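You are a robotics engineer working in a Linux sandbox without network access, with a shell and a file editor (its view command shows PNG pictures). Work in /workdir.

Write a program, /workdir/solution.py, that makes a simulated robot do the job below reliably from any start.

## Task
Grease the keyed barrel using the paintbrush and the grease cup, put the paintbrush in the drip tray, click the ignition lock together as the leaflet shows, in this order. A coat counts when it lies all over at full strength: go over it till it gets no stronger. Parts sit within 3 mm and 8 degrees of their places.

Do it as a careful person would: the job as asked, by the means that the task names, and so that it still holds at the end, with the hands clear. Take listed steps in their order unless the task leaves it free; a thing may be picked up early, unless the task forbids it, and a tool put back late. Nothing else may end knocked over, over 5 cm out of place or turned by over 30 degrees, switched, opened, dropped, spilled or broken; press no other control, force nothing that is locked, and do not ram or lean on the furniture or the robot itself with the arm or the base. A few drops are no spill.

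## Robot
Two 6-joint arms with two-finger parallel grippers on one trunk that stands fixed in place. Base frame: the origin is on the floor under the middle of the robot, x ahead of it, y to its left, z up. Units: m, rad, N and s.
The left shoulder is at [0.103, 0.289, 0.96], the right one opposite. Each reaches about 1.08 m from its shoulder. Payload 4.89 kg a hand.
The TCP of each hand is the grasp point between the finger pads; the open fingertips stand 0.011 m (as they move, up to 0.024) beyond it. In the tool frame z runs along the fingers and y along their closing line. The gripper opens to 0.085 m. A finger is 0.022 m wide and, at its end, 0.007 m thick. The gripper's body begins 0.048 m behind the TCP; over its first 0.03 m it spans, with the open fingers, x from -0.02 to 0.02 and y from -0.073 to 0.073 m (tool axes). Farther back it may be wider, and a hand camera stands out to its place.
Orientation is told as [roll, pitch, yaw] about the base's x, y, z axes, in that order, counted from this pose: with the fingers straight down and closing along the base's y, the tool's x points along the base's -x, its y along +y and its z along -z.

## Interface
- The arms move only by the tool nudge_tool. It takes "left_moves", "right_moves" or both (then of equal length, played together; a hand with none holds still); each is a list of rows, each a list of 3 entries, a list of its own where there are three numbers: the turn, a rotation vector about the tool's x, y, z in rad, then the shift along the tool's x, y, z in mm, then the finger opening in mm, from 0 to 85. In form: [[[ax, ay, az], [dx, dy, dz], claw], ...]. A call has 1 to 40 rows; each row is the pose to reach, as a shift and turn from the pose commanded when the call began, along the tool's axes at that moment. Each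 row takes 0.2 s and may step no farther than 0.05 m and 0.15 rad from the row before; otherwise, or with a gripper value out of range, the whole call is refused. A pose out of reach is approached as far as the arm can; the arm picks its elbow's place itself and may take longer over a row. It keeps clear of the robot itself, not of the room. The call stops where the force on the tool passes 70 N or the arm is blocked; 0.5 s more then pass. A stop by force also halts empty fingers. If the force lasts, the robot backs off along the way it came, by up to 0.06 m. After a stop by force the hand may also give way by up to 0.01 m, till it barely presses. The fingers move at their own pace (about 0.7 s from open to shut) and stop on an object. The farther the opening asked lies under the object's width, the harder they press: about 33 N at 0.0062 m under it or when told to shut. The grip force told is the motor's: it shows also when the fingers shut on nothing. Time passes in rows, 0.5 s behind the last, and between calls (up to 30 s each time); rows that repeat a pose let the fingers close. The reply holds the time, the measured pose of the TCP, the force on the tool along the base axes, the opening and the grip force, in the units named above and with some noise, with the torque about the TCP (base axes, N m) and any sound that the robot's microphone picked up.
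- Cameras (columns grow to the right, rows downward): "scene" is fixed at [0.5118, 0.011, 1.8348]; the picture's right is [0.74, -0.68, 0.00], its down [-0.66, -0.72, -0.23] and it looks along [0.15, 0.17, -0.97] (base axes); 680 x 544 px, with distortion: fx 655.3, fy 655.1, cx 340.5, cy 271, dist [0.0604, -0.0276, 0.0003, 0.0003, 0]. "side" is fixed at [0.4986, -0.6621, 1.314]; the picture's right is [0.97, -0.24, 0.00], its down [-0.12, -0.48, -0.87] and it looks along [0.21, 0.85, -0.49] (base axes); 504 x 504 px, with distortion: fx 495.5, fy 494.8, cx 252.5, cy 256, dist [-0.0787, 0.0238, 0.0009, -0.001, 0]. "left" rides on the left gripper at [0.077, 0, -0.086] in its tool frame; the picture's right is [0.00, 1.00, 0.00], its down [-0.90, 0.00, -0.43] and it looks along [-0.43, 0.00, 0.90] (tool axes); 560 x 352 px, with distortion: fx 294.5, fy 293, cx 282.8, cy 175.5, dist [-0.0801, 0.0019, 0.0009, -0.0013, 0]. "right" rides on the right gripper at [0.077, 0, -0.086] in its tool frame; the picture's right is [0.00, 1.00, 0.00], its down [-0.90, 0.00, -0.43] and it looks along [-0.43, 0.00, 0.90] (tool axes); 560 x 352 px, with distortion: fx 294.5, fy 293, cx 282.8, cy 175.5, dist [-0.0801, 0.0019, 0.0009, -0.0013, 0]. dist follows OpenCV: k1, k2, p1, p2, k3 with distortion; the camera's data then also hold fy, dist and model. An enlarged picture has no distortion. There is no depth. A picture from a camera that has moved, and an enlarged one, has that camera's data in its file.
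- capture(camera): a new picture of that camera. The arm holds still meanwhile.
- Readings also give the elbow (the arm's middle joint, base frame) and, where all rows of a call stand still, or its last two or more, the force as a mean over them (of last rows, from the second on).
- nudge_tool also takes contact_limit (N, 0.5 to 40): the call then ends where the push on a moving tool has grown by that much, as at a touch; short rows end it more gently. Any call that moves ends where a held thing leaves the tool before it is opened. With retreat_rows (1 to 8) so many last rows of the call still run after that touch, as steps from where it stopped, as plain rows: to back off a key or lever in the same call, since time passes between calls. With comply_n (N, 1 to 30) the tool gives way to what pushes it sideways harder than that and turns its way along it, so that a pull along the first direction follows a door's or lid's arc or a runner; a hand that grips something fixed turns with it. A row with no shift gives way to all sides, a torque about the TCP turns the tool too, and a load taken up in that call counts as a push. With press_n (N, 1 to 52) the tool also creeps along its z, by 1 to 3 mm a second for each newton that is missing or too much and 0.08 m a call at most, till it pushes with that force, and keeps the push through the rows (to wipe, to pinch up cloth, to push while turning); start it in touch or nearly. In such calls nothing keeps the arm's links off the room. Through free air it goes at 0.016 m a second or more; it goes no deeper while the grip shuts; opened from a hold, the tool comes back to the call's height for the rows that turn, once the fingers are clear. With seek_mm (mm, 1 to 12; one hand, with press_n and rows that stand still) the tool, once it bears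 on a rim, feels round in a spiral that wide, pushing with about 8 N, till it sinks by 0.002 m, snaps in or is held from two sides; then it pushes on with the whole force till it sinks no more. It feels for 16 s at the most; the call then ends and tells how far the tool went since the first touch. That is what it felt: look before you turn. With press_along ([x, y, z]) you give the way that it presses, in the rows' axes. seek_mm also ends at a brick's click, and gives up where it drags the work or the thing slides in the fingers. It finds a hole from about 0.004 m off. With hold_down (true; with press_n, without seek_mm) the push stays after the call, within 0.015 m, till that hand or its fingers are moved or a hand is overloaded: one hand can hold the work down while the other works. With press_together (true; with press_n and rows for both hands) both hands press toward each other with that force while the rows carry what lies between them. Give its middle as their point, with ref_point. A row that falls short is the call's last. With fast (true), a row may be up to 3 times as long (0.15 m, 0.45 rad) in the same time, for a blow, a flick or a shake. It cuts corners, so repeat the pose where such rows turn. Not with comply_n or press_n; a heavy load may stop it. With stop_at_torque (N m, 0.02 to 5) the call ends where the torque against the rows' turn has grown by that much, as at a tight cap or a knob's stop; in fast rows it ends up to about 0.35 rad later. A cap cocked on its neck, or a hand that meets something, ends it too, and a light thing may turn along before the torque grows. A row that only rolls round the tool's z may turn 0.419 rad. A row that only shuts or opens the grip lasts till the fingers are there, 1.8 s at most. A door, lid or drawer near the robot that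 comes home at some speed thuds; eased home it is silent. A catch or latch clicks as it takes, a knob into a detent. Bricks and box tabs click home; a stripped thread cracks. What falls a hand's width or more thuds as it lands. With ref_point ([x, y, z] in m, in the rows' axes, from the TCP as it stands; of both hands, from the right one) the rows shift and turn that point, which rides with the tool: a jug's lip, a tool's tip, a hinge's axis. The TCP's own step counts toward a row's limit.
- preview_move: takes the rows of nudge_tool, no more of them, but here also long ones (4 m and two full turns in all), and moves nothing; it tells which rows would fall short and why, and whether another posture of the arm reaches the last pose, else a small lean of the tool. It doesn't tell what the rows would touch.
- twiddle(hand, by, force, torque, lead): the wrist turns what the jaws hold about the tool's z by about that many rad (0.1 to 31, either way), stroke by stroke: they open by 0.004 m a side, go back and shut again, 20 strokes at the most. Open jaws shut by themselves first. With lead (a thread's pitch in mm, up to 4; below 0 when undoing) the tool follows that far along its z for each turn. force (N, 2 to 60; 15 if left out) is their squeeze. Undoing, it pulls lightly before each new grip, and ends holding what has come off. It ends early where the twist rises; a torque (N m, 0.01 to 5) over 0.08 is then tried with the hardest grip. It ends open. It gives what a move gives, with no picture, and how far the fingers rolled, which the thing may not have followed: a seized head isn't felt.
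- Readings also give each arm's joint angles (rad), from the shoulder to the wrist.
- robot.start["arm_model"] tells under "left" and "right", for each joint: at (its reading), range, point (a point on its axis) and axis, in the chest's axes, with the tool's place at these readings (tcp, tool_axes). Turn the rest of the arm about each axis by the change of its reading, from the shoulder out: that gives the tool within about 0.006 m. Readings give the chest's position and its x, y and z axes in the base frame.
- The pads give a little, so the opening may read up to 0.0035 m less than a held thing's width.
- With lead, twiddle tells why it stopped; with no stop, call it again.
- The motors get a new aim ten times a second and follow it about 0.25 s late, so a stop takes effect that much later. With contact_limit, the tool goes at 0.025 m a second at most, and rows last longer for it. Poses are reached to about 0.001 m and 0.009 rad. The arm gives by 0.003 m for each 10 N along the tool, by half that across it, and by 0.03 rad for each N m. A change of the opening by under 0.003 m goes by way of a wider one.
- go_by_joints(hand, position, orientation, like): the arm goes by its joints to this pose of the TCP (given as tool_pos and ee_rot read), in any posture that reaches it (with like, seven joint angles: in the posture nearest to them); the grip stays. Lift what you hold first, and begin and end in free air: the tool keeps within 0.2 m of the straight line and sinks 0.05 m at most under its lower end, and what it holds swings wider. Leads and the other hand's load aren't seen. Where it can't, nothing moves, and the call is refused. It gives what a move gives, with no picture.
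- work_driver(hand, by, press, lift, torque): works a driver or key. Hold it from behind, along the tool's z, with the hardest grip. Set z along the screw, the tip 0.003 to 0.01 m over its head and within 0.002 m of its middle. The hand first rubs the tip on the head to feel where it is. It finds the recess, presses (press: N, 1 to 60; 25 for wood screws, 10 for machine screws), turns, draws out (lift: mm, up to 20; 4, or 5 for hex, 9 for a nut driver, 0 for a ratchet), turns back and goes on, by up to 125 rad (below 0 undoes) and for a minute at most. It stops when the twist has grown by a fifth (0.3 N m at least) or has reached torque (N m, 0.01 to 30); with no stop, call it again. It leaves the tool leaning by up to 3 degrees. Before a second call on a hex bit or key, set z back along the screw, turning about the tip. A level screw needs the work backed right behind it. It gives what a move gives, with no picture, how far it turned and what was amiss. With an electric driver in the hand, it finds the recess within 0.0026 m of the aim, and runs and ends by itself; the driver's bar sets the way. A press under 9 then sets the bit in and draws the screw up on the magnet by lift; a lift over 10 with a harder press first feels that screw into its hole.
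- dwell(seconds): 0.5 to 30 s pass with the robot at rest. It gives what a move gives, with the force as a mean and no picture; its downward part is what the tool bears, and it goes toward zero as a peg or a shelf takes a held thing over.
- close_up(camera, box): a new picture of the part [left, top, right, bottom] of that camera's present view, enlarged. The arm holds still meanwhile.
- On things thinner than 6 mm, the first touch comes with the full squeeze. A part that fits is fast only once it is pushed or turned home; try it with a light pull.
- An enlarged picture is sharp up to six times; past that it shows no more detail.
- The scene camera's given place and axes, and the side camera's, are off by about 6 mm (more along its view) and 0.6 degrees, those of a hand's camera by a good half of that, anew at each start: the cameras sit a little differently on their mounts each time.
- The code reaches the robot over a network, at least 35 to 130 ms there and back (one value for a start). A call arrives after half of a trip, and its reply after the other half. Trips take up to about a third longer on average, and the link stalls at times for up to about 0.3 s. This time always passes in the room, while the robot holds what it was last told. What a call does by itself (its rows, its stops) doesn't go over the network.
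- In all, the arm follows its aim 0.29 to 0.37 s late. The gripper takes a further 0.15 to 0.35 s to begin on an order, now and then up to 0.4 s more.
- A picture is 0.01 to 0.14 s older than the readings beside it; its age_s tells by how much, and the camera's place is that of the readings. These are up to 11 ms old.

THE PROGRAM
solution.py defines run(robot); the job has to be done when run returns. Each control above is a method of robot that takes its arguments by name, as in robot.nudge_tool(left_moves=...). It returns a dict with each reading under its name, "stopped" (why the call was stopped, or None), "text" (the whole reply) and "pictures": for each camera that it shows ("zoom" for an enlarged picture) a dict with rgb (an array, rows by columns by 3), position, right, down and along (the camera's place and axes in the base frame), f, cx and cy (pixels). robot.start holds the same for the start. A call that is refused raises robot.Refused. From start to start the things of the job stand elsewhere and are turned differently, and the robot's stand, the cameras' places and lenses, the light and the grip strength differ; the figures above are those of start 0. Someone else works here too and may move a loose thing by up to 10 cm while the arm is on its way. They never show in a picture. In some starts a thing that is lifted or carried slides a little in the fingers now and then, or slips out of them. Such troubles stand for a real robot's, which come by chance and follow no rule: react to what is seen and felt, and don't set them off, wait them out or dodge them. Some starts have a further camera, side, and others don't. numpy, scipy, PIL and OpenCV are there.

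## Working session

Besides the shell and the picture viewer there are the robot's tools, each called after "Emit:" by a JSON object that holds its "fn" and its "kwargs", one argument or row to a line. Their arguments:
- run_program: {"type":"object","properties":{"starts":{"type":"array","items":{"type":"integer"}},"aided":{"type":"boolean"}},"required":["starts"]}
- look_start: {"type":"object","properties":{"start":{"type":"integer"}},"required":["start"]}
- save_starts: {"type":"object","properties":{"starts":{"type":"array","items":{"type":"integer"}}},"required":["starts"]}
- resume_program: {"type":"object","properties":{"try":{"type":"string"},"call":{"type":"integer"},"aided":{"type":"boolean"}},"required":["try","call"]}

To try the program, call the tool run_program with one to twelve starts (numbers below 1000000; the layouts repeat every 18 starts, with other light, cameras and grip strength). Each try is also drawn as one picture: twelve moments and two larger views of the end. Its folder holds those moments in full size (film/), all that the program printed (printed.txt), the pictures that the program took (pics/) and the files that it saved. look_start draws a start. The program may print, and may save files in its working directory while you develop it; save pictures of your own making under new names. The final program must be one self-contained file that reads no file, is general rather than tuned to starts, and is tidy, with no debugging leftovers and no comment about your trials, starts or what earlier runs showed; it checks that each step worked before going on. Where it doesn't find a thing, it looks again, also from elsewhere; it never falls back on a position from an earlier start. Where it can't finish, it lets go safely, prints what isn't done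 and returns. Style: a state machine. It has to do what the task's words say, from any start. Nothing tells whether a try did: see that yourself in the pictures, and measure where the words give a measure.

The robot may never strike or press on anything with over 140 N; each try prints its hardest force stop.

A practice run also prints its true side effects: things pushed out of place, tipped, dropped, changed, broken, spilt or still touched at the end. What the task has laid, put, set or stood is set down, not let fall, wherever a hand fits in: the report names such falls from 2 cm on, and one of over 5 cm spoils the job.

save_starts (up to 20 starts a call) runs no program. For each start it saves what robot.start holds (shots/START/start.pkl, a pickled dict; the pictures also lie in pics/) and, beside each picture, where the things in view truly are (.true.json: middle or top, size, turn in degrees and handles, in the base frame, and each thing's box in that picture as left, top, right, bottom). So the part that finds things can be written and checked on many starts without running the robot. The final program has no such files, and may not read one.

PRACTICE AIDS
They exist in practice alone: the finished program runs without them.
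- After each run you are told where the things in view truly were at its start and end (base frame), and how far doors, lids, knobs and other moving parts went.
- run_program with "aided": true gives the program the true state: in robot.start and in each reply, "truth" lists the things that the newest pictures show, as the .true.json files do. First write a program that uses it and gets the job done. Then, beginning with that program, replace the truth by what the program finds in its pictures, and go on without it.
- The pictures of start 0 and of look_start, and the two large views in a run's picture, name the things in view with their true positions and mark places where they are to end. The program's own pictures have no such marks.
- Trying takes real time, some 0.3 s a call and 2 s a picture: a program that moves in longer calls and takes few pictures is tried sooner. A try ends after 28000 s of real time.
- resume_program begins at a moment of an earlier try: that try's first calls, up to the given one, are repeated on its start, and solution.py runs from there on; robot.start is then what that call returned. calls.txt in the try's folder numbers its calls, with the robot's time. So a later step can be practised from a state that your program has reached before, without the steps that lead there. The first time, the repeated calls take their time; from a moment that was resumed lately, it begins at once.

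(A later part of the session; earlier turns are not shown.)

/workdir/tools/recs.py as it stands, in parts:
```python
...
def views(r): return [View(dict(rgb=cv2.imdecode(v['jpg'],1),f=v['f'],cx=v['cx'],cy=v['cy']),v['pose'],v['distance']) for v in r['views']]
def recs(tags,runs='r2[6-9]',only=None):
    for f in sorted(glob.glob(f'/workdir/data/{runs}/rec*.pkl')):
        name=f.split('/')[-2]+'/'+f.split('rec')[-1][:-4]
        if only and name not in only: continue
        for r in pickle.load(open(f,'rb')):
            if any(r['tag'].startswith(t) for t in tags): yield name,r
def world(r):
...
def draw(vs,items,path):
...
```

```bash
cd /workdir; mkdir -p data/r30; for s in 1 2 3 4 6 7 9 10 12 13 17 51; do cp runs/030_start$s/log.txt data/r30/log$s.txt; cp runs/030_start$s/rec.pkl data/r30/rec$s.pkl; done; mkdir -p data/src_r30; cp src/* data/src_r30/; for s in 4 12 17; do echo == $s; grep -A200 "CHAOS drop ignition" data/r30/log$s.txt | grep -v "~\|eased\|make way" | cut -c1-190 | head -48; done
```

```text
== 4
 413.5 #181  CHAOS drop ignition housing [ 35.6  -8.  111.6] t54 y7
 415.5 #182      MOVED face cap [805. -46. 755.] [807. -54. 755.] -5.0 1.0 0
 417.9 #183  trouble: the ignition housing slipped out of the left hand
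 417.9 #183    418 s  RECOVER
 420.8 #185    421 s  SURVEY
 443.1 #196    inspect paintbrush [117.1  40.1   6.7] t91 y-5 s0.78 raw0.78 guess[103.6 -91.5   6.8] | err[ 0.7 -0.  -1.1] Tt47 Ty85.0
 460.1 #201    inspect ignition housing [120.5   3.7  34.2] t109 y94 s0.45 raw0.45 guess[88.1 40.  32.9] | err[-11.3 -32.9   3.9] Tt117 Ty-43.0
 482.6 #205    inspect ignition housing [  78.5 -181.8   31.4] t91 y-29 s0.37 raw0.37 guess[  94.5 -211.2   32.9] | err[ -12.8 -220.     7.5] Tt117 Ty-43.0
 512.7 #210    inspect ignition housing [0.5 3.9 3.6] t6 y-124 s0.34 raw0.49 guess[19.2 -4.8 19.6] | err[-112.5  -36.2    0.7] Tt117 Ty-43.0
 546.7 #214    inspect ignition housing [99.6 37.7  7.4] t30 y39 s0.12 raw0.16 guess[90.1  4.4 32.5] | err[-12.2 -10.7   2. ] Tt117 Ty-43.0
 578.1 #220    inspect ignition housing [  97.1 -205.2   47.1] t176 y-0 s0.14 raw0.14 guess[  97.  -224.1   30.1] | err[ -14.9 -244.9    2.8] Tt117 Ty-43.0
 598.9 #224    inspect ignition housing [64.1 18.7 17.9] t70 y178 s0.32 raw0.32 guess[93.8 78.1 32.5] | err[-28.5 -18.5   1.4] Tt117 Ty-43.0
 598.9 #224    scores [0.6, 0.48, 0.13, 0.15, 0.33]
 598.9 #224    599 s  FIT_PART
 598.9 #224    grip ignition housing left c2.0 w24.4 a65 z28 lean45 goal [-34.8 115.    8. ] t0 y101
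 620.4 #226    refine ignition housing [104.8  16.2  34.2] t109 y93 s0.00 d[-15.7  12.5   0.1][-0.   0.1 -0.1] | err[-27.  -20.4   4. ] Tt117 Ty-43.0
 620.4 #226  trouble: the ignition housing is no longer where it was
 620.4 #226    620 s  RECOVER
 623.6 #228    624 s  SURVEY
 649.1 #240    inspect ignition housing [123.7 -14.1  20.6] t107 y-4 s0.51 raw0.54 guess[87.9 41.7 32.9] | err[ -8.3 -51.8  -9. ] Tt117 Ty-43.0
 670.8 #244    inspect ignition housing [  79.9 -183.3   20.3] t88 y128 s0.40 raw0.40 guess[  94.5 -211.2   32.9] | err[ -11.6 -223.4   -2.7] Tt117 Ty-43.0
 696.6 #249    inspect ignition housing [99.9 35.4  8.9] t27 y154 s0.13 raw0.15 guess[100.8   5.2  27.5] | err[-11.6 -12.3   3.8] Tt117 Ty-43.0
 737.1 #255    inspect ignition housing [  75.6 -185.2   26.4] t78 y74 s0.53 raw0.53 guess[  97.2 -224.    30.1] | err[ -16.2 -222.6    7.2] Tt117 Ty-43.0
 737.1 #255    scores [0.6, 0.5, 0.52, 0.15, 0.33]
 737.1 #255    737 s  FIT_PART
 737.1 #255    grip ignition housing right c3.1 w24.4 a65 z35 lean24 goal [-34.8 115.    8. ] t0 y11
 756.9 #257    refine ignition housing [  76.  -191.6   26.4] t78 y73 s0.53 d[ 0.3 -6.4  0. ][-0.  -0.  -0.3] | err[ -15.8 -229.1    7.2] Tt117 Ty-43.0
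 764.7 #262     let go right w=0.0
 768.9 #265  trouble: the right hand did not get hold of the ignition housing
 768.9 #265    769 s  RECOVER
 771.8 #267    772 s  SURVEY
 792.1 #278    inspect ignition housing [63.8 17.9 24.8] t93 y39 s0.28 raw0.28 guess[87.9 41.7 32.9] | err[-27.6 -20.9   0.2] Tt117 Ty-43.0
 812.5 #282    inspect ignition housing [  78.  -181.4   12.6] t72 y-117 s0.41 raw0.54 guess[  94.5 -211.2   32.9] | err[ -14.3 -219.6   -4.6] Tt117 Ty-43.0
 835.0 #286    inspect ignition housing [  79.5 -167.4   18.3] t83 y-104 s0.46 raw0.46 guess[  96.3 -191.    30.8] | err[ -12.1 -204.4   -2.7] Tt117 Ty-43.0
 867.7 #291    inspect ignition housing [118.1 -38.3  35.8] t104 y103 s0.45 raw0.48 guess[90.1  4.5 32.6] | err[-14.2 -76.1   7.2] Tt117 Ty-43.0
 895.0 #296    inspect ignition housing [111.2   3.5  22.2] t87 y157 s0.31 raw0.31 guess[112.7  27.3  34.6] | err[ 19.8 -35.3  -0.1] Tt117 Ty-43.0
 924.3 #302    inspect ignition housing [  70.9 -198.6   33.8] t89 y-91 s0.40 raw0.40 guess[ 101.4 -225.3   29.7] | err[ -20.4 -236.5   10.7] Tt117 Ty-43.0
 924.3 #302    scores [0.6, 0.5, 0.52, 0.15, 0.32]
 924.3 #302    924 s  FIT_PART
 924.3 #302    grip ignition housing right c1.1 w24.4 a85 z29 lean11 goal [-34.8 115.   27.6] t90 y90
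 948.0 #304    refine ignition housing [  73.6 -180.    18.3] t83 y-104 s0.39 d[ -5.9 -12.5  -0. ][ 0.   0.1 -0.4] | err[ -17.9 -217.1   -2.7] Tt117 Ty-43.0
 948.0 #304  trouble: the ignition housing is no longer where it was
 948.0 #304    948 s  RECOVER
 951.2 #306    951 s  SURVEY
 976.5 #318    inspect ignition housing [120.8  -2.   28.8] t109 y80 s0.34 raw0.47 guess[87.9 41.7 32.9] | err[-10.9 -38.3  -1.6] Tt117 Ty-43.0
 999.5 #322    inspect ignition housing [  79.  -182.3   26.5] t90 y-174 s0.39 raw0.39 guess[  94.4 -211.3   32.9] | err[ -12.5 -222.6    3.1] Tt117 Ty-43.0
1019.7 #326    inspect ignition housing [  73.2 -188.5   26.3] t87 y84 s0.41 raw0.41 guess[ 100.1 -166.3   20.9] | err[ -18.2 -226.7    3.7] Tt117 Ty-43.0
1052.7 #330    inspect ignition housing [114.  -13.2  17.9] t76 y-60 s0.00 raw0.42 guess[112.6  27.6  34.3] | err[ 21.9 -53.9  -0.7] Tt117 Ty-43.0
== 12
 461.6 #208  CHAOS drop ignition housing [117.3 124.9  66. ] t1 y15
 465.9 #210  trouble: the ignition housing slipped out of the left hand
 465.9 #210    466 s  RECOVER
 468.6 #212    469 s  SURVEY
 489.3 #223    inspect ignition housing [  67.8 -213.2   32.5] t96 y-104 s0.30 raw0.29 guess[  86.5 -217.3   32.9] | err[   4.6 -337.9    9.7] Tt90 Ty83.0
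 511.9 #227    inspect ignition housing [2.4 4.  2.4] t7 y96 s0.36 raw0.51 guess[-6.  -7.8 38.8] | err[ -82.1 -117.1    2.5] Tt90 Ty83.0
 538.4 #231    inspect ignition housing [100.8 134.4   7.4] t22 y67 s0.14 raw0.14 guess[117.6 124.8  20.5] | err[13.8  8.7  6.1] Tt90 Ty83.0
 565.1 #235    inspect ignition housing [  75.2 -167.3   29.9] t95 y35 s0.29 raw0.29 guess[  83.9 -192.6   21.4] | err[  12.7 -288.9    7.7] Tt90 Ty83.0
 588.7 #239    inspect ignition housing [  1.6 -26.   20.9] t83 y-5 s0.13 raw0.35 guess[-16.3 -34.4  49.4] | err[ -81.1 -124.4    2.8] Tt90 Ty83.0
 627.9 #246    inspect ignition housing [  71.7 -209.1   27.7] t90 y-94 s0.29 raw0.29 guess[  91.5 -236.7   29.2] | err[   9.4 -329.7    7.3] Tt90 Ty83.0
 648.9 #250    inspect ignition housing [117.8  24.4  30.9] t111 y-89 s0.41 raw0.47 guess[50.1 67.4 40.4] | err[ 15.4 -93.6   2.8] Tt90 Ty83.0
 681.3 #256    inspect ignition housing [-11.   72.1  30.3] t89 y82 s0.00 raw0.30 guess[-24.9  30.2  49.7] | err[-94.1 -67.8  10.1] Tt90 Ty83.0
 704.1 #260    inspect ignition housing [103.2 116.4  21. ] t90 y83 s0.34 raw0.34 guess[ 98.1 120.6  32.3] | err[-0.6 -0.1  0.5] Tt90 Ty83.0
 733.2 #266    inspect ignition housing [103.5 116.3  20.5] t90 y85 s0.35 raw0.35 guess[ 86.5 117.1  17.6] | err[-0.2 -0.2 -0.1] Tt90 Ty83.0
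 753.1 #270    inspect ignition housing [103.3 116.3  21. ] t90 y85 s0.35 raw0.34 guess[ 70.7 119.3  32.6] | err[-0.5 -0.3  0.3] Tt90 Ty83.0
 767.6 #272  trouble: the ignition housing is not to be found
 767.6 #272    768 s  RECOVER
 778.4 #274    778 s  SURVEY
 802.1 #286    inspect ignition housing [  67.9 -213.8   31. ] t96 y-105 s0.30 raw0.30 guess[  86.5 -217.3   32.9] | err[   4.8 -338.5    8.3] Tt90 Ty83.0
 822.7 #290    inspect ignition housing [-2.2  2.7  2.8] t3 y-81 s0.36 raw0.47 guess[-4.4 -6.8 38.8] | err[ -85.3 -117.3    3.1] Tt90 Ty83.0
 845.1 #294    inspect ignition housing [ 79.4 119.5  32.7] t110 y2 s0.00 raw0.19 guess[117.6 124.8  20.5] | err[-2.3 19.8  4.9] Tt90 Ty83.0
 871.6 #298    inspect ignition housing [  73.5 -167.8   25.8] t85 y-67 s0.38 raw0.38 guess[  83.7 -192.5   21.5] | err[  11.1 -288.4    7.2] Tt90 Ty83.0
 892.0 #302    inspect ignition housing [  1.3 -26.1  20.9] t83 y-5 s0.12 raw0.35 guess[-16.2 -34.5  49.4] | err[ -81.3 -124.6    2.8] Tt90 Ty83.0
 930.3 #309    inspect ignition housing [120.2  22.4  27. ] t113 y-92 s0.29 raw0.49 guess[49.1 64.8 40.4] | err[ 18.  -95.6  -1.6] Tt90 Ty83.0
 951.3 #313    inspect ignition housing [  78.1 -189.9   10.6] t71 y-20 s0.14 raw0.36 guess[  91.2 -236.8   29.4] | err[  14.6 -311.2   -3.3] Tt90 Ty83.0
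 986.9 #319    inspect ignition housing [103.1 116.4  21. ] t90 y84 s0.35 raw0.35 guess[ 97.3 118.2  32.5] | err[-0.6 -0.2  0.4] Tt90 Ty83.0
1015.2 #325    inspect ignition housing [103.1 116.3  21.1] t90 y84 s0.36 raw0.35 guess[ 84.6 117.3  18.6] | err[-0.7 -0.2  0.5] Tt90 Ty83.0
1033.0 #329    inspect ignition housing [103.1 116.5  21.1] t90 y85 s0.35 raw0.34 guess[ 70.7 120.3  32.6] | err[-0.6 -0.1  0.4] Tt90 Ty83.0
1046.3 #331  trouble: the ignition housing is not to be found
1046.3 #331   1046 s  RECOVER
1058.0 #333   1058 s  SURVEY
1081.2 #345    inspect ignition housing [  85.3 -227.     4.7] t21 y-111 s0.19 raw0.19 guess[  86.5 -217.3   32.9] | err[  -0.3 -339.1    3.6] Tt90 Ty83.0
1104.6 #349    inspect ignition housing [ 4.2 -2.   2.8] t7 y87 s0.35 raw0.50 guess[-4.3 -6.6 38.8] | err[ -81.1 -120.     2.9] Tt90 Ty83.0
1125.3 #353    inspect ignition housing [ 86.7 109.5  26.4] t96 y3 s0.16 raw0.17 guess[117.6 124.8  20.5] | err[ 4.2 11.1  3.8] Tt90 Ty83.0
1154.3 #357    inspect ignition housing [  73.5 -167.8   26.1] t84 y-67 s0.38 raw0.38 guess[  83.8 -192.6   21.4] | err[  11.1 -288.5    7.6] Tt90 Ty83.0
1179.4 #361    inspect ignition housing [ -0.3 -26.1  20.8] t84 y-4 s0.08 raw0.33 guess[-16.3 -34.5  49.4] | err[ -83.  -124.5    2.5] Tt90 Ty83.0
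1219.1 #368    inspect ignition housing [  69.1 -209.3   35.2] t98 y-91 s0.27 raw0.27 guess[  91.1 -236.9   29.4] | err[   6.6 -327.6   11.7] Tt90 Ty83.0
1243.2 #372    inspect ignition housing [86.8 14.8 29.3] t110 y-34 s0.00 raw0.46 guess[50.6 66.  40.4] | err[ -15.8 -103.1    1.6] Tt90 Ty83.0
1272.9 #378    inspect ignition housing [ 1.8 -0.5  2.9] t2 y49 s0.37 raw0.49 guess[-21.6  29.7  49.6] | err[ -82.2 -119.5    3.2] Tt90 Ty83.0
1296.7 #382    inspect ignition housing [103.  116.2  21. ] t90 y83 s0.35 raw0.34 guess[ 97.6 119.5  32.4] | err[-0.7 -0.3  0.4] Tt90 Ty83.0
1327.2 #388    inspect ignition housing [103.5 116.1  20.7] t90 y85 s0.35 raw0.34 guess[ 69.9 119.6  32.8] | err[-0.3 -0.5 -0.1] Tt90 Ty83.0
1356.4 #394    inspect ignition housing [103.3 116.3  20.7] t90 y84 s0.36 raw0.36 guess[ 84.1 114.8  18.7] | err[-0.4 -0.2  0. ] Tt90 Ty83.0
1375.9 #398    inspect ignition housing [ 57.7 211.7  12.7] t83 y101 s0.00 raw0.38 guess[120.9 217.   19.8] | err[-4.8 92.7 -5.2] Tt90 Ty83.0
1375.9 #398  trouble: the ignition housing is not to be found
1375.9 #398   1376 s  RECOVER
1388.9 #400   1389 s  SURVEY
1413.3 #412    inspect ignition housing [ 111.2 -192.4   30.2] t103 y78 s0.45 raw0.45 guess[  86.5 -217.3   32.9] | err[   7.9 -310.3    4.8] Tt90 Ty83.0
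1435.4 #416    inspect ignition housing [ 40.9  16.1 -59.3] t91 y-96 s0.45 raw0.47 guess[-6.  -7.8 38.8] | err[ -62.8 -100.9  -80.3] Tt90 Ty83.0
== 17
 420.8 #192  CHAOS drop ignition housing [ 70.6  55.9 100.7] t51 y-177
 422.7 #193      MOVED paintbrush [923.  -7. 748.] [928.  -8. 748.] 91.0 90.0 0
 422.7 #193      MOVED drip tray [914.  -7. 747.] [918.  -8. 744.] -90.0 -91.0 None
 425.0 #194  trouble: the ignition housing slipped out of the left hand
 425.0 #194    425 s  RECOVER
 427.7 #196    428 s  SURVEY
 448.2 #207    inspect ignition housing [30.9 14.3 15.6] t90 y82 s0.26 raw0.34 guess[ 58.7 -11.7  30.4] | err[-8.7 12.7 -5.5] Tt120 Ty-12.0
 474.5 #211    inspect ignition housing [  59.4 -185.6   16.1] t85 y-41 s0.41 raw0.45 guess[  81.2 -218.1   32.7] | err[  19.9 -184.7   -3.1] Tt120 Ty-12.0
 495.8 #215    inspect ignition housing [94.6 12.8 21.5] t111 y32 s0.28 raw0.36 guess[55.3 59.6 20.2] | err[15.1 12.3 -7. ] Tt120 Ty-12.0
 534.3 #221    inspect ignition housing [ 59.4 109.9   3.7] t80 y165 s0.00 raw0.37 guess[84.4 83.7 27.5] | err[ 19.7 111.8 -13.8] Tt120 Ty-12.0
 564.4 #227    inspect ignition housing [27.8 23.6 32.9] t89 y-92 s0.00 raw0.35 guess[40.6  3.7 43. ] | err[-11.5  24.9  12.1] Tt120 Ty-12.0
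 588.9 #231    inspect ignition housing [32.9 24.  42.2] t89 y-94 s0.10 raw0.26 guess[71.8 40.4 37.5] | err[-6.5 24.7 21.2] Tt120 Ty-12.0
 620.7 #237    inspect ignition housing [28.  -4.1 42.1] t86 y-94 s0.14 raw0.22 guess[ 39.8 -30.7  29.3] | err[-11.4  -2.3  22.3] Tt120 Ty-12.0
 646.0 #241    inspect ignition housing [  4.6 -25.3  21.1] t85 y-3 s0.21 raw0.37 guess[ 25.1 -19.   49.3] | err[-55.6  -2.7   1.6] Tt120 Ty-12.0
 680.0 #247    inspect ignition housing [187.8 107.4  22.9] t63 y-109 s0.41 raw0.41 guess[161.  132.5  19.5] | err[146.1 107.1  11.1] Tt120 Ty-12.0
 700.2 #251    inspect ignition housing [199.2 125.5  22.9] t98 y98 s0.00 raw0.14 guess[146.2 141.2  32.3] | err[119.  131.8  -1.2] Tt120 Ty-12.0
 700.2 #251  trouble: the ignition housing is not to be found
 700.2 #251    700 s  RECOVER
 713.3 #253    713 s  SURVEY
 737.6 #265    inspect ignition housing [31.4 12.3 10.3] t88 y-166 s0.08 raw0.35 guess[ 58.8 -11.8  30.4] | err[ -8.1  11.3 -10. ] Tt120 Ty-12.0
 762.8 #269    inspect ignition housing [ 123.8 -176.7   25.8] t110 y1 s0.50 raw0.50 guess[  81.2 -218.1   32.7] | err[  44.1 -174.4   -2.6] Tt120 Ty-12.0
 782.9 #273    inspect ignition housing [28.6 11.1 21.1] t78 y-109 s0.29 raw0.37 guess[55.3 59.6 20.2] | err[-11.2  13.6   4.4] Tt120 Ty-12.0
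 819.0 #279    inspect ignition housing [95.5 42.3 13.4] t21 y29 s0.20 raw0.20 guess[68.5 59.6 33. ] | err[31.4 37.7 11.6] Tt120 Ty-12.0
 837.8 #283    inspect ignition housing [ 68.6 103.4  21. ] t85 y-92 s0.00 raw0.30 guess[87.3 83.1 27.6] | err[ 29.1 105.2   1.5] Tt120 Ty-12.0
 866.9 #289    inspect ignition housing [30.1 12.5 14.6] t87 y71 s0.27 raw0.37 guess[38.6  3.1 42.4] | err[-9.4 11.8 -5.7] Tt120 Ty-12.0
 866.9 #289    scores [0.61, 0.52, 0.27, 0.51, 0.27, 0.61, 0.52, 0.26, 0.51, 0.26]
 866.9 #289    867 s  FIT_PART
 866.9 #289    grip ignition housing right c2.9 w24.4 a85 z29 lean28 goal [-35.  115.   27.6] t90 y90
 898.7 #291    refine ignition housing [ 106.  -188.6   25.8] t110 y2 s0.12 d[-17.8 -11.9   0. ][-0.1  0.1  1. ] | err[  26.3 -186.6   -2.6] Tt120 Ty-12.0
 898.7 #291  trouble: the ignition housing is no longer where it was
 898.7 #291    899 s  RECOVER
 901.7 #293    902 s  SURVEY
 927.9 #305    inspect ignition housing [30.3 11.3 14.4] t89 y-98 s0.20 raw0.30 guess[ 58.8 -11.7  30.4] | err[-9.5  8.8 -6.3] Tt120 Ty-12.0
 951.0 #309    inspect ignition housing [  60.1 -192.7   14. ] t87 y-178 s0.28 raw0.40 guess[  81.2 -218.1   32.7] | err[  20.7 -191.4   -6. ] Tt120 Ty-12.0
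 970.6 #313    inspect ignition housing [107.7  13.6  30.6] t91 y-75 s0.00 raw0.29 guess[107.4  32.1  22.9] | err[68.1 18.   9.1] Tt120 Ty-12.0
 990.2 #317    inspect ignition housing [  96.1 -171.6    9.2] t27 y176 s0.13 raw0.13 guess[ 104.3 -176.2   18.6] | err[  27.  -167.3    6.6] Tt120 Ty-12.0
1033.0 #323    inspect ignition housing [ -3.3 -28.8  35.5] t89 y-3 s0.23 raw0.31 guess[ 27.1 -25.1  50.6] | err[-62.5  -6.2  14.5] Tt120 Ty-12.0
1057.1 #327    inspect ignition housing [110.  -25.2  21.8] t85 y153 s0.00 raw0.37 guess[106.1  -4.9  28. ] | err[ 70.5 -24.3   2.3] Tt120 Ty-12.0
1087.1 #333    inspect ignition housing [30.5 11.4 12.7] t88 y-110 s0.19 raw0.37 guess[39.   3.1 42.5] | err[-9.  10.7 -7.8] Tt120 Ty-12.0
1133.5 #341    inspect ignition housing [ 70.8 162.7  15.9] t91 y-39 s0.00 raw0.27 guess[122.3 151.4  32.1] | err[ 31.3 162.9  -5.8] Tt120 Ty-12.0
1154.2 #345    inspect ignition housing [ 88.9 140.9   8.7] t26 y-13 s0.00 raw0.09 guess[102.7 145.   31. ] | err[ 24.3 150.5   6.2] Tt120 Ty-12.0
1154.2 #345  trouble: the ignition housing is not to be found
1154.2 #345   1154 s  RECOVER
1171.4 #347   1171 s  SURVEY
1194.7 #359    inspect ignition housing [28.8 14.8 20. ] t91 y-100 s0.24 raw0.31 guess[ 58.8 -11.7  30.4] | err[-11.   12.1  -1.4] Tt120 Ty-12.0
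1218.3 #363    inspect ignition housing [113.8   8.1  17.5] t81 y-15 s0.43 raw0.43 guess[107.5  32.2  22.9] | err[74.2  9.3 -0.3] Tt120 Ty-12.0
1240.4 #367    inspect ignition housing [  59.1 -190.4   15.7] t83 y-111 s0.40 raw0.45 guess[  81.2 -218.1   32.7] | err[  19.6 -188.8   -3.1] Tt120 Ty-12.0
1262.4 #371    inspect ignition housing [  95.9 -166.8    8.8] t26 y22 s0.11 raw0.11 guess[ 104.3 -176.2   18.6] | err[  26.8 -166.1    6.3] Tt120 Ty-12.0
```

```bash
cd /workdir; export OMP_NUM_THREADS=1; cat > tmp/t63.py <<'E'
exec(open('/workdir/tools/recs.py').read())
out=[]
for name,n in (('r30/12',260),('r30/4',201),('r30/17',207),('r30/4',255)):
    r=[r for _,r in recs(['ins_'],runs='r30',only=[name]) if r['n']==n][0]
    b,E,th=world(r); vs=views(r)
    out.append(draw(vs,[(th.shape,r['pose'],())],None))
cv2.imwrite('tmp/o.jpg',np.vstack(out))
E
python3 tmp/t63.py; ls runs/030_start12 | head -30
```

```text
calls.txt
film
film.png
log.txt
pics
printed.txt
rec.pkl
solution.py
v0025_over.jpg
v0029_ins_cup.jpg
v0034_ins_tray.jpg
v0038_ins_rush.jpg
v0042_ins_base.jpg
v0046_ins_otor.jpg
v0050_ins_ring.jpg
v0054_ins_sing.jpg
v0058_ins_cap.jpg
v0062_ins_rrel.jpg
v0064_ref_rush.jpg
v0083_over.jpg
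v0085_ref_base.jpg
v0104_over.jpg
v0108_ins_base.jpg
v0110_ref_base.jpg
v0122_wei_base.jpg
v0130_ref_base.jpg
v0138_over.jpg
v0140_ref_otor.jpg
v0150_ref_base.jpg
v0150_wei_otor.jpg
```

View /workdir/tmp/o.jpg

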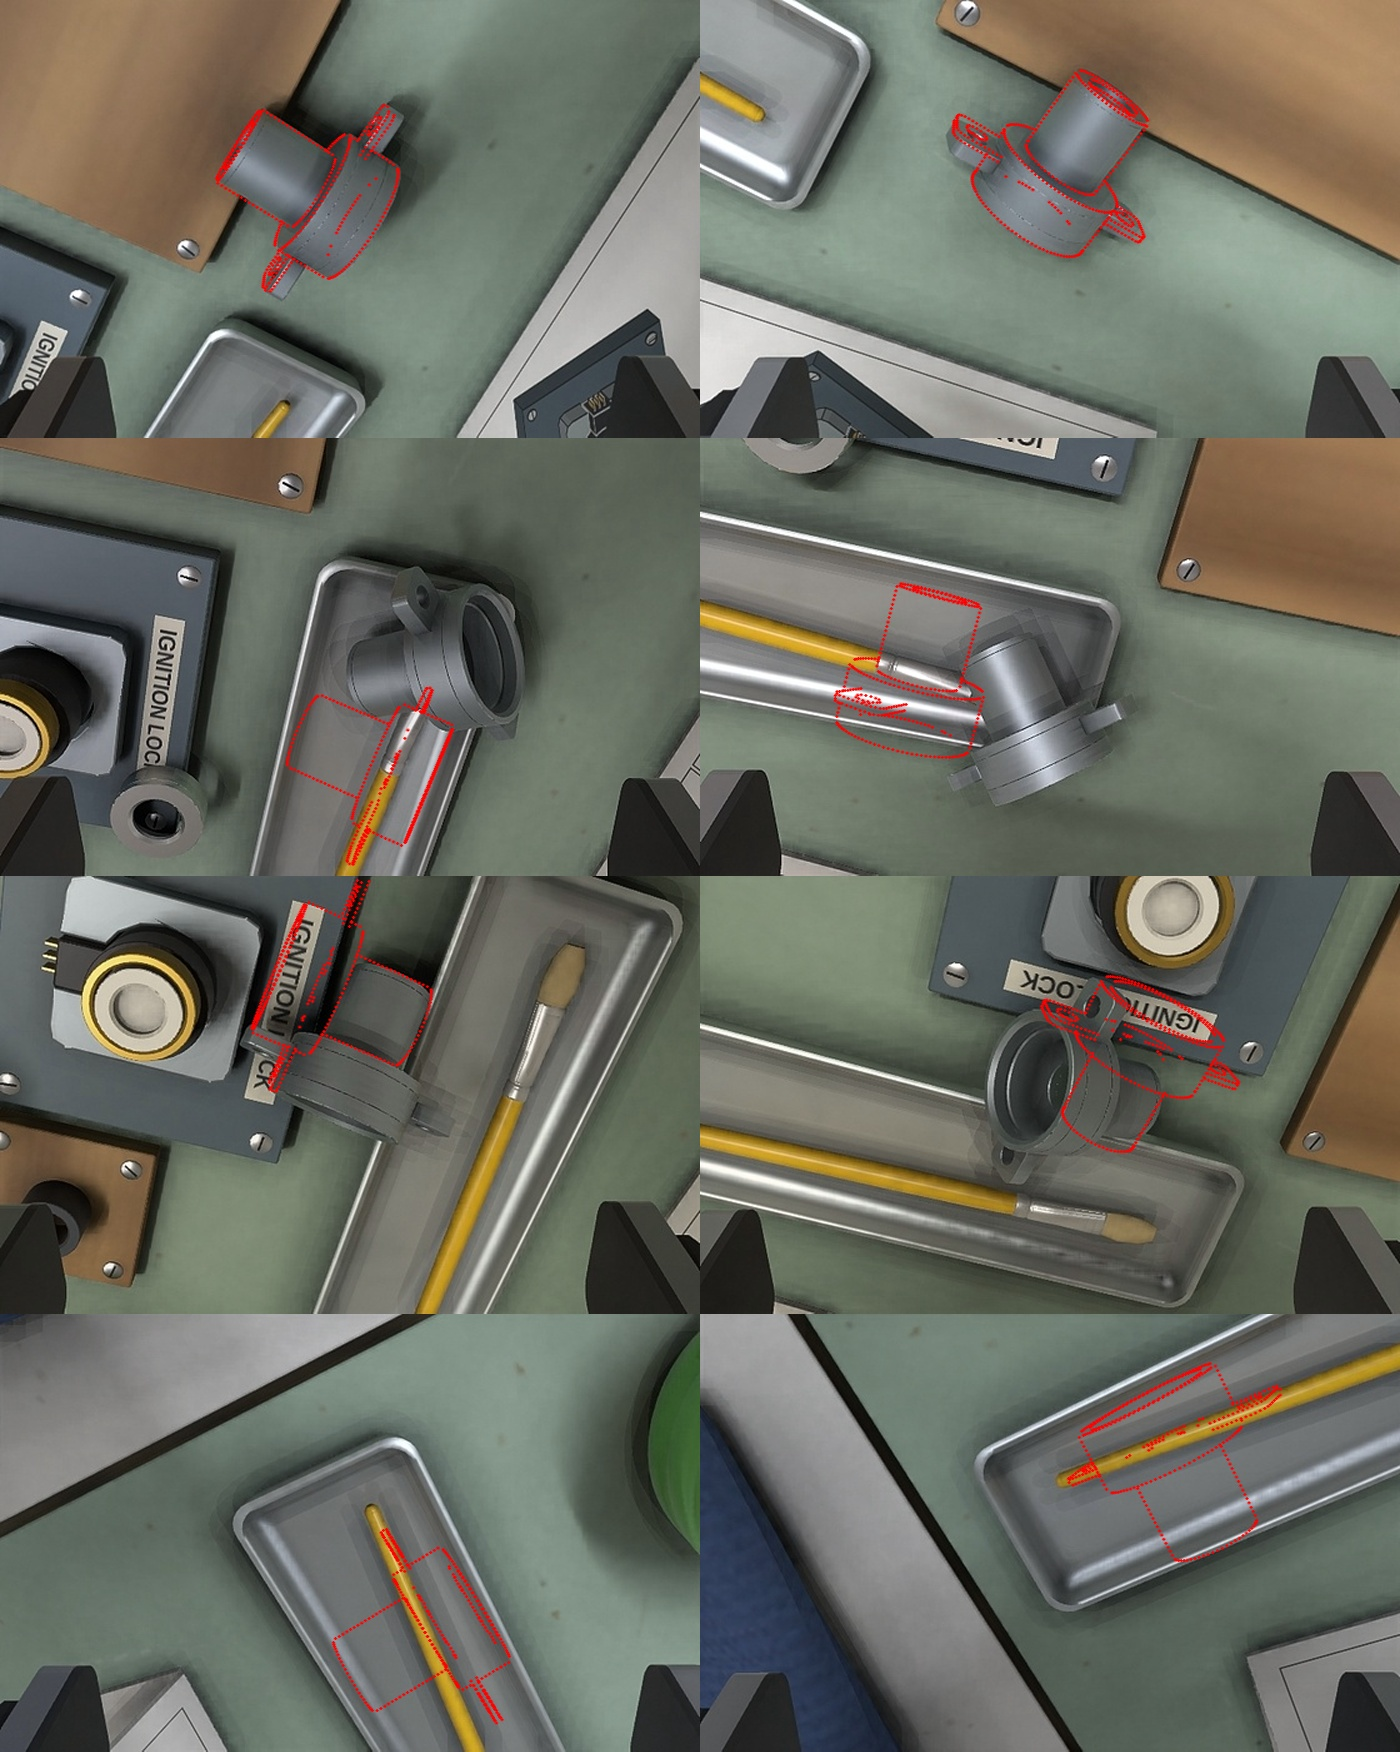

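```bash
cd /workdir; f(){ grep -A400 "CHAOS drop $2" data/r30/log$1.txt | grep -v "~\|eased\|make way\|RECOVER\|SURVEY\|FIT_PART\|scores" | cut -c1-180 | head -$3; }; echo == 2; f 2 detent 14; echo == 6; f 6 contact 26; f 6 face 14; echo == 7; f 7 detent 16; echo == 10; f 10 paint 6; echo == 13; f 13 face 50; echo == 9; grep -B4 "fell short" data/r30/log9.txt | cut -c1-200
```

```text
== 2
 509.8 #212  CHAOS drop detent ring [ 15.5 205.2 126.3] t72 y-108
 514.2 #214  trouble: the detent ring slipped out of the left hand
 536.4 #227    inspect detent ring [-20.2 -87.7  12.7] t7 y0 s0.66 raw0.66 guess[-24.1 -90.9  25. ] | err[  133.9 -1603.6    13.1] Tt180 Ty-160.0
 536.4 #227    grip detent ring right c4.3 w28 a0 z2 lean7 goal [ 0.  0. 34.] t0 y-153
 551.1 #229    refine detent ring [-20.7 -88.   12.7] t7 y0 s0.61 d[-0.5 -0.3 -0. ][-0.  -0.   0.1] | err[  133.5 -1603.8    13.1] Tt180 Ty-160.0
 558.9 #234     let go right w=22.2
 562.9 #237  trouble: the right hand did not get hold of the detent ring
 584.0 #250    inspect detent ring [-20.2 -87.7  13. ] t6 y0 s0.65 raw0.65 guess[-24.1 -91.   25. ] | err[  133.9 -1603.6    13.4] Tt180 Ty-160.0
 595.3 #254    inspect detent ring [-137.6  -19.2   19.4] t90 y-90 s0.45 raw0.45 guess[-127.7   -9.2   32. ] | err[   12.2 -1535.3    15.8] Tt180 Ty-160.0
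 606.8 #258    inspect detent ring [163.9 279.1  18.4] t95 y179 s0.29 raw0.34 guess[188.6 279.3  12. ] | err[  317.6 -1241.     14.4] Tt180 Ty-160.0
 624.1 #263    inspect detent ring [29.3 60.  13. ] t87 y173 s0.00 raw0.40 guess[15.5 68.  21.2] | err[  182.6 -1460.      9.6] Tt180 Ty-160.0
 641.0 #268    inspect detent ring [-154.3  -15.5   21.1] t85 y90 s0.00 raw0.52 guess[-142.6  -26.5   21.7] | err[    3.5 -1531.6    17.8] Tt180 Ty-160.0
 652.7 #272    inspect detent ring [-89.8 210.8  21.2] t83 y92 s0.00 raw0.55 guess[-79.5 184.6  21.5] | err[   67.9 -1305.1    18.1] Tt180 Ty-160.0
 652.7 #272    grip detent ring right c4.3 w28 a0 z2 lean6 goal [ 0.  0. 34.] t0 y18
== 6
 305.3 #122  CHAOS drop contact rotor [ -4.2 -13.5  93.8] t67 y83
 309.6 #124  trouble: the contact rotor slipped out of the right hand
 333.6 #137    inspect contact rotor [189.2 257.   36.4] t88 y1 s0.00 raw0.35 guess[203.5 235.    9.6] | err[189.2 247.1  -1.7] Tt44 Ty-47.0
 345.3 #141    inspect contact rotor [ 220.9 -173.6   14.6] t98 y18 s0.22 raw0.22 guess[ 215.7 -171.9   10.4] | err[ 223.6 -183.   -25.2] Tt44 Ty-47.0
 355.9 #145    inspect contact rotor [190.6 141.3  14.2] t67 y-90 s0.16 raw0.25 guess[203.1 157.3  10.3] | err[198.7 140.2 -20.8] Tt44 Ty-47.0
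 366.7 #149    inspect contact rotor [ 81.5 -23.5   7.9] t54 y-99 s0.33 raw0.33 guess[ 79.9 -50.5  20.6] | err[ 88.5 -25.7 -25.3] Tt44 Ty-47.0
 383.8 #154    inspect contact rotor [-1.   0.8 42.5] t170 y12 s0.61 raw0.61 guess[  4.1 -14.3  20.5] | err[ 0.4 -0.5 -4.9] Tt44 Ty-47.0
 383.8 #154  trouble: the contact rotor cannot be taken where it lies
 436.1 #167    inspect contact rotor [184.6 257.   47.3] t112 y1 s0.01 raw0.39 guess[203.4 235.    9.6] | err[184.5 247.7   5.4] Tt44 Ty-47.0
 447.1 #171    inspect contact rotor [195.3 143.3   6.4] t48 y80 s0.50 raw0.50 guess[203.2 157.3  10.3] | err[201.3 139.7 -26. ] Tt44 Ty-47.0
 459.8 #175    inspect contact rotor [  80.1 -100.5   26.3] t83 y70 s0.14 raw0.19 guess[ 71.2 -97.   23.5] | err[ 71.6 -98.3 -11. ] Tt44 Ty-47.0
 470.9 #179    inspect contact rotor [ 210.9 -160.7   24.3] t152 y-8 s0.15 raw0.18 guess[ 211.6 -166.8   11.2] | err[ 212.8 -157.9  -22.1] Tt44 Ty-47.0
 482.8 #183    inspect contact rotor [-0.3  1.9 44.3] t170 y-0 s0.63 raw0.63 guess[ 0.5  0.4 33.6] | err[ 0.8 -0.1 -3.1] Tt44 Ty-47.0
 482.8 #183    grip contact rotor left c8.8 w22 a125 z1 lean61 goal [-111.3  249.4   10.9] t90 y55
 518.7 #185    refine contact rotor [-1.2  2.6 44.3] t170 y-0 s0.66 d[-0.9  0.7 -0. ][-0. -0. -0.] | err[-0.1  0.6 -3.1] Tt44 Ty-47.0
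 525.0 #189     let go left w=8.0
 530.1 #192  trouble: the left hand did not get hold of the contact rotor
 558.6 #206    inspect contact rotor [200.3 234.9  13.9] t148 y-76 s-0.01 raw0.17 guess[205.3 235.6   9.7] | err[203.9 234.4 -32.3] Tt42 Ty-36.0
 570.4 #210    inspect contact rotor [ 222.1 -173.6   14.3] t99 y17 s0.22 raw0.22 guess[ 215.7 -171.9   10.4] | err[ 223.6 -183.   -25.5] Tt42 Ty-36.0
 581.6 #214    inspect contact rotor [196.6 140.2   3.7] t48 y80 s0.47 raw0.51 guess[203.1 157.2  10.3] | err[201.6 136.6 -28.8] Tt42 Ty-36.0
 593.1 #218    inspect contact rotor [ 73.7 -63.9  25.8] t94 y-111 s0.23 raw0.23 guess[ 77.7 -58.6  22.7] | err[ 64.2 -61.6 -13.3] Tt42 Ty-36.0
 611.3 #223    inspect contact rotor [-2.  -4.4 32.1] t43 y146 s0.73 raw0.73 guess[ 0.   1.6 35.4] | err[ 0.  -0.1  0.2] Tt42 Ty-36.0
 611.3 #223    grip contact rotor left c2.8 w22 a45 z12 lean2 goal [-111.3  249.4   -0.1] t0 y86
 628.4 #225    refine contact rotor [-2.  -5.2 32.2] t43 y146 s0.68 d[ 0.  -0.8  0.1][ 0.2 -0.1  0.3] | err[-0.  -0.9  0.3] Tt42 Ty-36.0
 634.7 #229    gripped w=20.9 f=43
 642.5 #232     feel left free [-111.4  249.3    8. ] t0 y86 F[-0.8 -0.7 -0.9] left [ 0.  -0.  -0.1]
 852.7 #340  CHAOS drop face cap [-70.7  83.1  96.7] t33 y-114
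 856.9 #342  trouble: the face cap slipped out of the left hand
 879.1 #355    inspect face cap [-91.4  -9.2  15.3] t162 y0 s0.73 raw0.73 guess[-90.  -11.   13.5] | err[-0.2  0.8 -0.4] Tt162 Ty-78.0
 879.1 #355    grip face cap left c4.4 w30.2 a115 z4 lean47 goal [-50.9 174.7  23. ] t90 y-90
 901.6 #357    refine face cap [-84.2  -3.2  15.3] t162 y0 s0.33 d[ 7.1  5.9 -0.1][-0.   0.1  0.3] | err[ 6.9  6.8 -0.5] Tt162 Ty-78.0
 901.6 #357  trouble: the face cap is no longer where it was
 922.3 #370    inspect face cap [-91.2  -9.2  15.7] t162 y0 s0.74 raw0.74 guess[-89.8 -10.9  13.5] | err[-0.1  0.8 -0.1] Tt162 Ty-78.0
 922.3 #370    grip face cap left c4.1 w30.2 a115 z4 lean47 goal [-50.9 174.7  23. ] t90 y-90
 946.3 #372    refine face cap [-84.1 -10.2  15.6] t162 y-1 s0.40 d[ 7.2 -1.  -0.1][ 0.1  0.1 -0.9] | err[ 7.1 -0.1 -0.1] Tt162 Ty-78.0
 946.3 #372  trouble: the face cap is no longer where it was
 968.8 #385    inspect face cap [-91.1  -9.3  15. ] t162 y-0 s0.74 raw0.74 guess[-89.7 -10.9  13.5] | err[ 0.1  0.7 -0.7] Tt162 Ty-78.0
 968.8 #385    grip face cap left c4.5 w30.2 a125 z4 lean37 goal [-50.9 174.7  23. ] t90 y-55
 996.4 #387    refine face cap [-82.5  -9.9  15. ] t162 y-0 s0.37 d[ 8.6 -0.6 -0. ][-0. -0.  0.] | err[ 8.7  0.1 -0.8] Tt162 Ty-78.0
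 996.4 #387  trouble: the face cap is no longer where it was
== 7
 464.2 #196  CHAOS drop detent ring [  9.7   9.8 102.7] t32 y20
 468.5 #198  trouble: the detent ring slipped out of the right hand
 490.6 #211    inspect detent ring [181.8 318.5  20.3] t114 y93 s0.52 raw0.56 guess[162.3 300.8  11.8] | err[113.  290.2   5.4] Tt90 Ty-27.0
 502.2 #215    inspect detent ring [-124.1   -6.3   14.8] t86 y-177 s0.00 raw0.44 guess[-128.9   -7.3   32. ] | err[-189.4  -30.5    1.8] Tt90 Ty-27.0
 512.0 #219    inspect detent ring [-75.6 223.3  21.7] t99 y-90 s0.46 raw0.46 guess[-70.5 222.7  11.9] | err[-144.7  195.1    7.7] Tt90 Ty-27.0
 523.1 #223    inspect detent ring [-20.  -88.1  13. ] t6 y-0 s0.66 raw0.66 guess[-26.3 -92.   25. ] | err[ -84.9 -116.     3.6] Tt90 Ty-27.0
 541.3 #228    inspect detent ring [-0.2 -2.2 26.3] t4 y0 s0.00 raw0.80 guess[ 8.2  8.2 20.3] | err[-65.5 -30.2  16.9] Tt90 Ty-27.0
 550.4 #232    inspect detent ring [63.3 25.  12.2] t90 y153 s0.66 raw0.66 guess[63.2 27.3 14. ] | err[-0.1  0.4 -1.1] Tt90 Ty-27.0
 550.4 #232    grip detent ring right c4.4 w28 a0 z2 lean6 goal [-0.  0. 34.] t0 y-26
 571.4 #235    refine detent ring [-19.9 -87.8  12.9] t6 y-0 s0.69 d[ 0.2  0.3 -0. ][-0. -0.  0.] | err[ -84.7 -115.7    3.6] Tt90 Ty-27.0
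 578.9 #240     let go right w=21.8
 582.3 #243  trouble: the right hand did not get hold of the detent ring
 604.0 #256    inspect detent ring [161.3 301.3  15.9] t22 y-21 s0.29 raw0.31 guess[162.2 300.9  11.8] | err[ 95.1 272.2   6.3] Tt90 Ty-27.0
 615.2 #260    inspect detent ring [-144.6    3.5   22.5] t91 y90 s0.43 raw0.43 guess[-128.7   -6.    32. ] | err[-205.7  -24.6    9.1] Tt90 Ty-27.0
 625.2 #264    inspect detent ring [-75.1 223.9  19.9] t99 y-90 s0.44 raw0.44 guess[-70.4 222.6  11.9] | err[-144.2  195.8    6. ] Tt90 Ty-27.0
 636.1 #268    inspect detent ring [-19.  -87.2  10.7] t16 y16 s0.62 raw0.62 guess[-26.3 -91.9  25. ] | err[ -84.8 -116.3    1.2] Tt90 Ty-27.0
== 10
 202.4 #71   CHAOS drop paintbrush [-85.4  48.2  69.4] t91 y1
 206.9 #73   trouble: the paintbrush slipped out of the right hand
 232.1 #86     inspect paintbrush [-98.1  47.9   3.9] t91 y5 s0.80 raw0.80 guess[-87.5 -84.2   4.5] | err[ 0.4 -0.3 -0.3] Tt47 Ty94.0
 232.1 #86     232 s  TAKE_BRUSH
 232.1 #86   trouble: the paintbrush cannot be taken where it lies
 261.6 #99     inspect paintbrush [-97.8  48.1   4. ] t91 y5 s0.80 raw0.80 guess[-87.5 -84.2   4.5] | err[ 0.7 -0.1 -0.6] Tt47 Ty94.0
== 13
 671.0 #315  CHAOS drop face cap [-19.  -13.8 122.7] t42 y-173
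 675.7 #317  trouble: the face cap slipped out of the right hand
 697.0 #330    inspect face cap [-61.7  -2.1  11. ] t179 y0 s0.78 raw0.78 guess[-60.3  -3.7  11.9] | err[-0.7  0.1  1. ] Tt180 Ty97.0
 697.0 #330    grip face cap left c8.1 w30.2 a135 z4 lean46 goal [-50.1 114.9  23. ] t90 y125
 737.6 #333    refine face cap [-62.8  -2.1  11. ] t179 y0 s0.58 d[-1.1 -0.1  0. ][-0.1  0.2  0. ] | err[-1.8 -0.   1. ] Tt180 Ty97.0
 746.2 #339    gripped w=28.8 f=32
 754.2 #342     feel left free [-50.  115.3  30.9] t90 y122 F[-0.9  0.6  0.1] left [-0.1 -0.4  0.1]
 759.6 #345    weigh face cap [-50.4 115.6  29.4] t89 y154 s0.50 v2 tool d[-0.9  0.9  1.1][-0.1  0.9 -1. ] | err[ 0.1  1.4 -0. ] Tt88 Ty125.0
 761.2 #346     lined up [-50.5 115.5  30.9] t90 y138 goal [-50.1 114.9  23. ] t90 y125
 764.0 #347     feel left touched [-50.2 114.5  22.1] t90 y140 F[ 0.7 -0.7  1.6] left [-0.   0.4 -9. ]
 764.0 #347     let go left w=28.8
 784.2 #355    inspect face cap [-55.6 118.1  22. ] t153 y-18 s0.00 raw0.28 guess[-54.7 111.3  22.1] | err[ 0.8  1.  -4.3] Tt90 Ty124.0
 803.1 #366    inspect face cap [ 122.1 -107.    21.9] t87 y84 s0.44 raw0.44 guess[ 108.8 -116.6   17.6] | err[ 185.5 -222.5    0.7] Tt90 Ty124.0
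 815.0 #370    inspect face cap [118.1 -24.6  28.7] t75 y87 s0.52 raw0.65 guess[107.8 -47.   17.8] | err[ 181.3 -139.9    8.6] Tt90 Ty124.0
 827.1 #374    inspect face cap [228.4  98.3  10.6] t40 y-161 s0.19 raw0.19 guess[225.7  99.9   5.4] | err[284.  -14.   -6.7] Tt90 Ty124.0
 846.6 #379    inspect face cap [130.8  71.9  16. ] t108 y-82 s0.56 raw0.57 guess[112.9  96.4  27.5] | err[183.5 -43.8  -7.2] Tt90 Ty124.0
 861.5 #385    inspect face cap [ 114.6 -158.3   15.3] t96 y92 s0.51 raw0.51 guess[ 113.4 -187.    26.8] | err[ 167.  -273.5   -6.8] Tt90 Ty124.0
 861.5 #385  trouble: the face cap cannot be taken where it lies
 889.2 #399    inspect face cap [130.9 -96.8  27.6] t104 y83 s0.00 raw0.62 guess[ 108.7 -116.2   17.6] | err[ 183.5 -211.1    4.8] Tt90 Ty124.0
 900.0 #403    inspect face cap [119.9 -23.9  24.9] t77 y-102 s0.58 raw0.58 guess[107.7 -53.7  17.8] | err[ 183.  -140.     4.6] Tt90 Ty124.0
 911.9 #407    inspect face cap [229.2 101.2  12.4] t43 y-129 s0.19 raw0.19 guess[225.8  99.9   5.4] | err[283.7 -12.1  -5.1] Tt90 Ty124.0
 923.1 #411    inspect face cap [-57.  118.6  21.6] t158 y-2 s0.00 raw0.27 guess[-57.3 113.   13.4] | err[ 0.2  1.7 -5. ] Tt90 Ty124.0
 938.9 #416    inspect face cap [122.2  73.2  16.1] t78 y-83 s0.51 raw0.53 guess[125.6  71.2  14.3] | err[185.4 -41.1  -4.3] Tt90 Ty124.0
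 951.1 #420    inspect face cap [116.3 107.8  16.1] t88 y1 s0.43 raw0.43 guess[112.9  96.4  27.5] | err[174.3 -12.7  -5.1] Tt90 Ty124.0
 951.1 #420    grip face cap right c5.1 w30.2 a75 z8 lean29 goal [-50.1 114.9  13.6] t22 y-117
 961.6 #422    refine face cap [117.7 -26.7  24.9] t77 y-101 s0.53 d[-2.2 -2.8 -0. ][-0.  -0.   0.7] | err[ 180.9 -142.7    4.6] Tt90 Ty124.0
 970.1 #428     let go right w=0.0
 974.0 #431  trouble: the right hand did not get hold of the face cap
 999.7 #445    inspect face cap [ 123.7 -107.2   19.1] t87 y84 s0.43 raw0.43 guess[ 108.6 -116.5   17.6] | err[ 187.1 -222.7   -2. ] Tt90 Ty124.0
1010.5 #449    inspect face cap [121.3 -37.9  20.6] t86 y86 s0.41 raw0.41 guess[108.3 -46.7  17.8] | err[ 184.7 -153.2   -0.5] Tt90 Ty124.0
1018.2 #450  trouble: the left arm did not arrive: it fell short
1044.3 #464    inspect face cap [122.2 -93.9  22. ] t78 y-94 s0.62 raw0.62 guess[ 108.8 -116.3   17.6] | err[ 185.4 -209.2    1.7] Tt90 Ty124.0
1056.1 #468    inspect face cap [119.  -27.4  27.1] t76 y86 s0.58 raw0.64 guess[107.1 -53.6  17.8] | err[ 182.2 -142.7    7. ] Tt90 Ty124.0
1068.9 #472    inspect face cap [231.4  96.2   6.9] t37 y-145 s0.20 raw0.20 guess[225.9 100.1   5.4] | err[286.5 -17.1 -10.2] Tt90 Ty124.0
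1080.4 #476    inspect face cap [-56.4 118.6  22.2] t154 y-15 s0.00 raw0.26 guess[-57.4 112.9  13.5] | err[ 0.8  1.3 -4.2] Tt90 Ty124.0
1091.6 #480    inspect face cap [122.9 -27.5  14.9] t75 y87 s0.59 raw0.59 guess[122.9 -27.8  26.1] | err[ 186.1 -142.8   -5.1] Tt90 Ty124.0
1110.8 #485    inspect face cap [118.5 111.9   9.8] t76 y2 s0.00 raw0.51 guess[112.9  96.4  27.5] | err[176.6  -8.4 -10.4] Tt90 Ty124.0
1110.8 #485    grip face cap right c6.8 w30.2 a75 z12 lean29 goal [-50.1 114.9  13.6] t22 y-118
1123.3 #487    refine face cap [120.7 -99.   22. ] t78 y-94 s0.57 d[-1.5 -5.1  0. ][-0.  -0.   0.5] | err[ 184.  -214.3    1.7] Tt90 Ty124.0
1130.9 #492     let go right w=0.3
1135.0 #495  trouble: the right hand did not get hold of the face cap
1160.5 #509    inspect face cap [130.8 -94.   27.3] t103 y84 s0.00 raw0.60 guess[ 108.7 -116.4   17.6] | err[ 183.4 -208.4    4.5] Tt90 Ty124.0
1172.2 #513    inspect face cap [231.3  97.8   8. ] t39 y-132 s0.20 raw0.20 guess[224.7  96.8   5.4] | err[286.1 -15.6  -9.2] Tt90 Ty124.0
1183.0 #517    inspect face cap [116.  -26.8  27.2] t75 y-108 s0.37 raw0.47 guess[108.2 -46.8  17.8] | err[ 179.  -143.4    7.1] Tt90 Ty124.0
1199.5 #522    inspect face cap [-56.  118.5  23. ] t151 y-16 s0.00 raw0.27 guess[-57.3 113.   13.5] | err[ 0.9  1.  -3.3] Tt90 Ty124.0
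1211.1 #526    inspect face cap [147.2 -89.1 -39.2] t79 y86 s0.29 raw0.50 guess[126.1 -99.3  23.2] | err[ 210.5 -204.5  -59.6] Tt90 Ty124.0
1225.2 #530    inspect face cap [114.6 108.   19.2] t86 y1 s0.40 raw0.40 guess[112.9  96.4  27.5] | err[172.6 -12.5  -1.8] Tt90 Ty124.0
1239.7 #536    inspect face cap [  97.8 -175.8   16.3] t92 y94 s0.40 raw0.40 guess[ 114.3 -187.3   26.8] | err[ 161.2 -290.4   -5.4] Tt90 Ty124.0
1255.9 #541    inspect face cap [43.8  8.3 14.9] t106 y-90 s0.45 raw0.53 guess[74.7 15.8 15.1] | err[  96.5 -106.7   -8.2] Tt90 Ty124.0
1270.6 #547    inspect face cap [ 121.2 -157.2   18.6] t73 y-104 s0.48 raw0.48 guess[ 147.2 -174.1   25.6] | err[ 184.2 -273.5   -1.3] Tt90 Ty124.0
== 9
 176.4 #66     inspect face cap [-46.5 252.8   4.6] t17 y-157 s0.76 raw0.76 guess[-44.3 260.3   5.4] | err[0.4 0.4 0.8] Tt17 Ty29.0
 193.6 #70     inspect keyed barrel [ 66.7 189.9   8.4] t0 y-166 s0.66 raw0.66 guess[ 65.3 187.8  37.3] | err[-0.4 -0.  -0.3] Tt0 Ty-76.0
 193.6 #70     194 s  TAKE_BRUSH
 193.6 #70     grip paintbrush right c2.9 w8.0 a90 z88 lean0 goal [ 105.  -219.8    9.4] t90 y-180
 205.3 #71   trouble: the right arm did not arrive: it fell short
--
 446.4 #193    446 s  FIT_PART
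 446.4 #193    grip contact rotor left c3.2 w22 a0 z13 lean25 goal [ 0.  0. 24.] t0 y-93
 460.7 #195    refine contact rotor [-26.2  59.8   4.6] t25 y-147 s0.62 d[-0.7 -0.4  0. ][-0.   0.  -0.5] | err[ 0.4  2.4 -1.3] Tt44 Ty-8.0
 468.1 #200      MOVED contact rotor [788.  44. 754.] [795.  45. 755.] -8.0 -28.0 37
 468.1 #200  trouble: the left arm did not arrive: it fell short
--
 855.2 #391    grip keyed barrel left c0.1 w6.4 a0 z41 lean0 goal [ 0.  0. 39.] t0 y-180
 864.2 #393    refine keyed barrel [ 66.5 189.7   8.4] t0 y-166 s0.63 d[-0.2 -0.1  0. ][ 0.1  0.1 -0.2] | err[-0.6 -0.2 -0.3] Tt0 Ty-76.0
 872.6 #399    gripped w=6.1 f=30
 878.6 #402     feel left free [-2.2 -2.7 82. ] t0 y-180 F[-0.4 -0.8 -0.6] left [2.2 2.8 1. ]
 883.9 #403  trouble: the right arm did not arrive: it fell short
```

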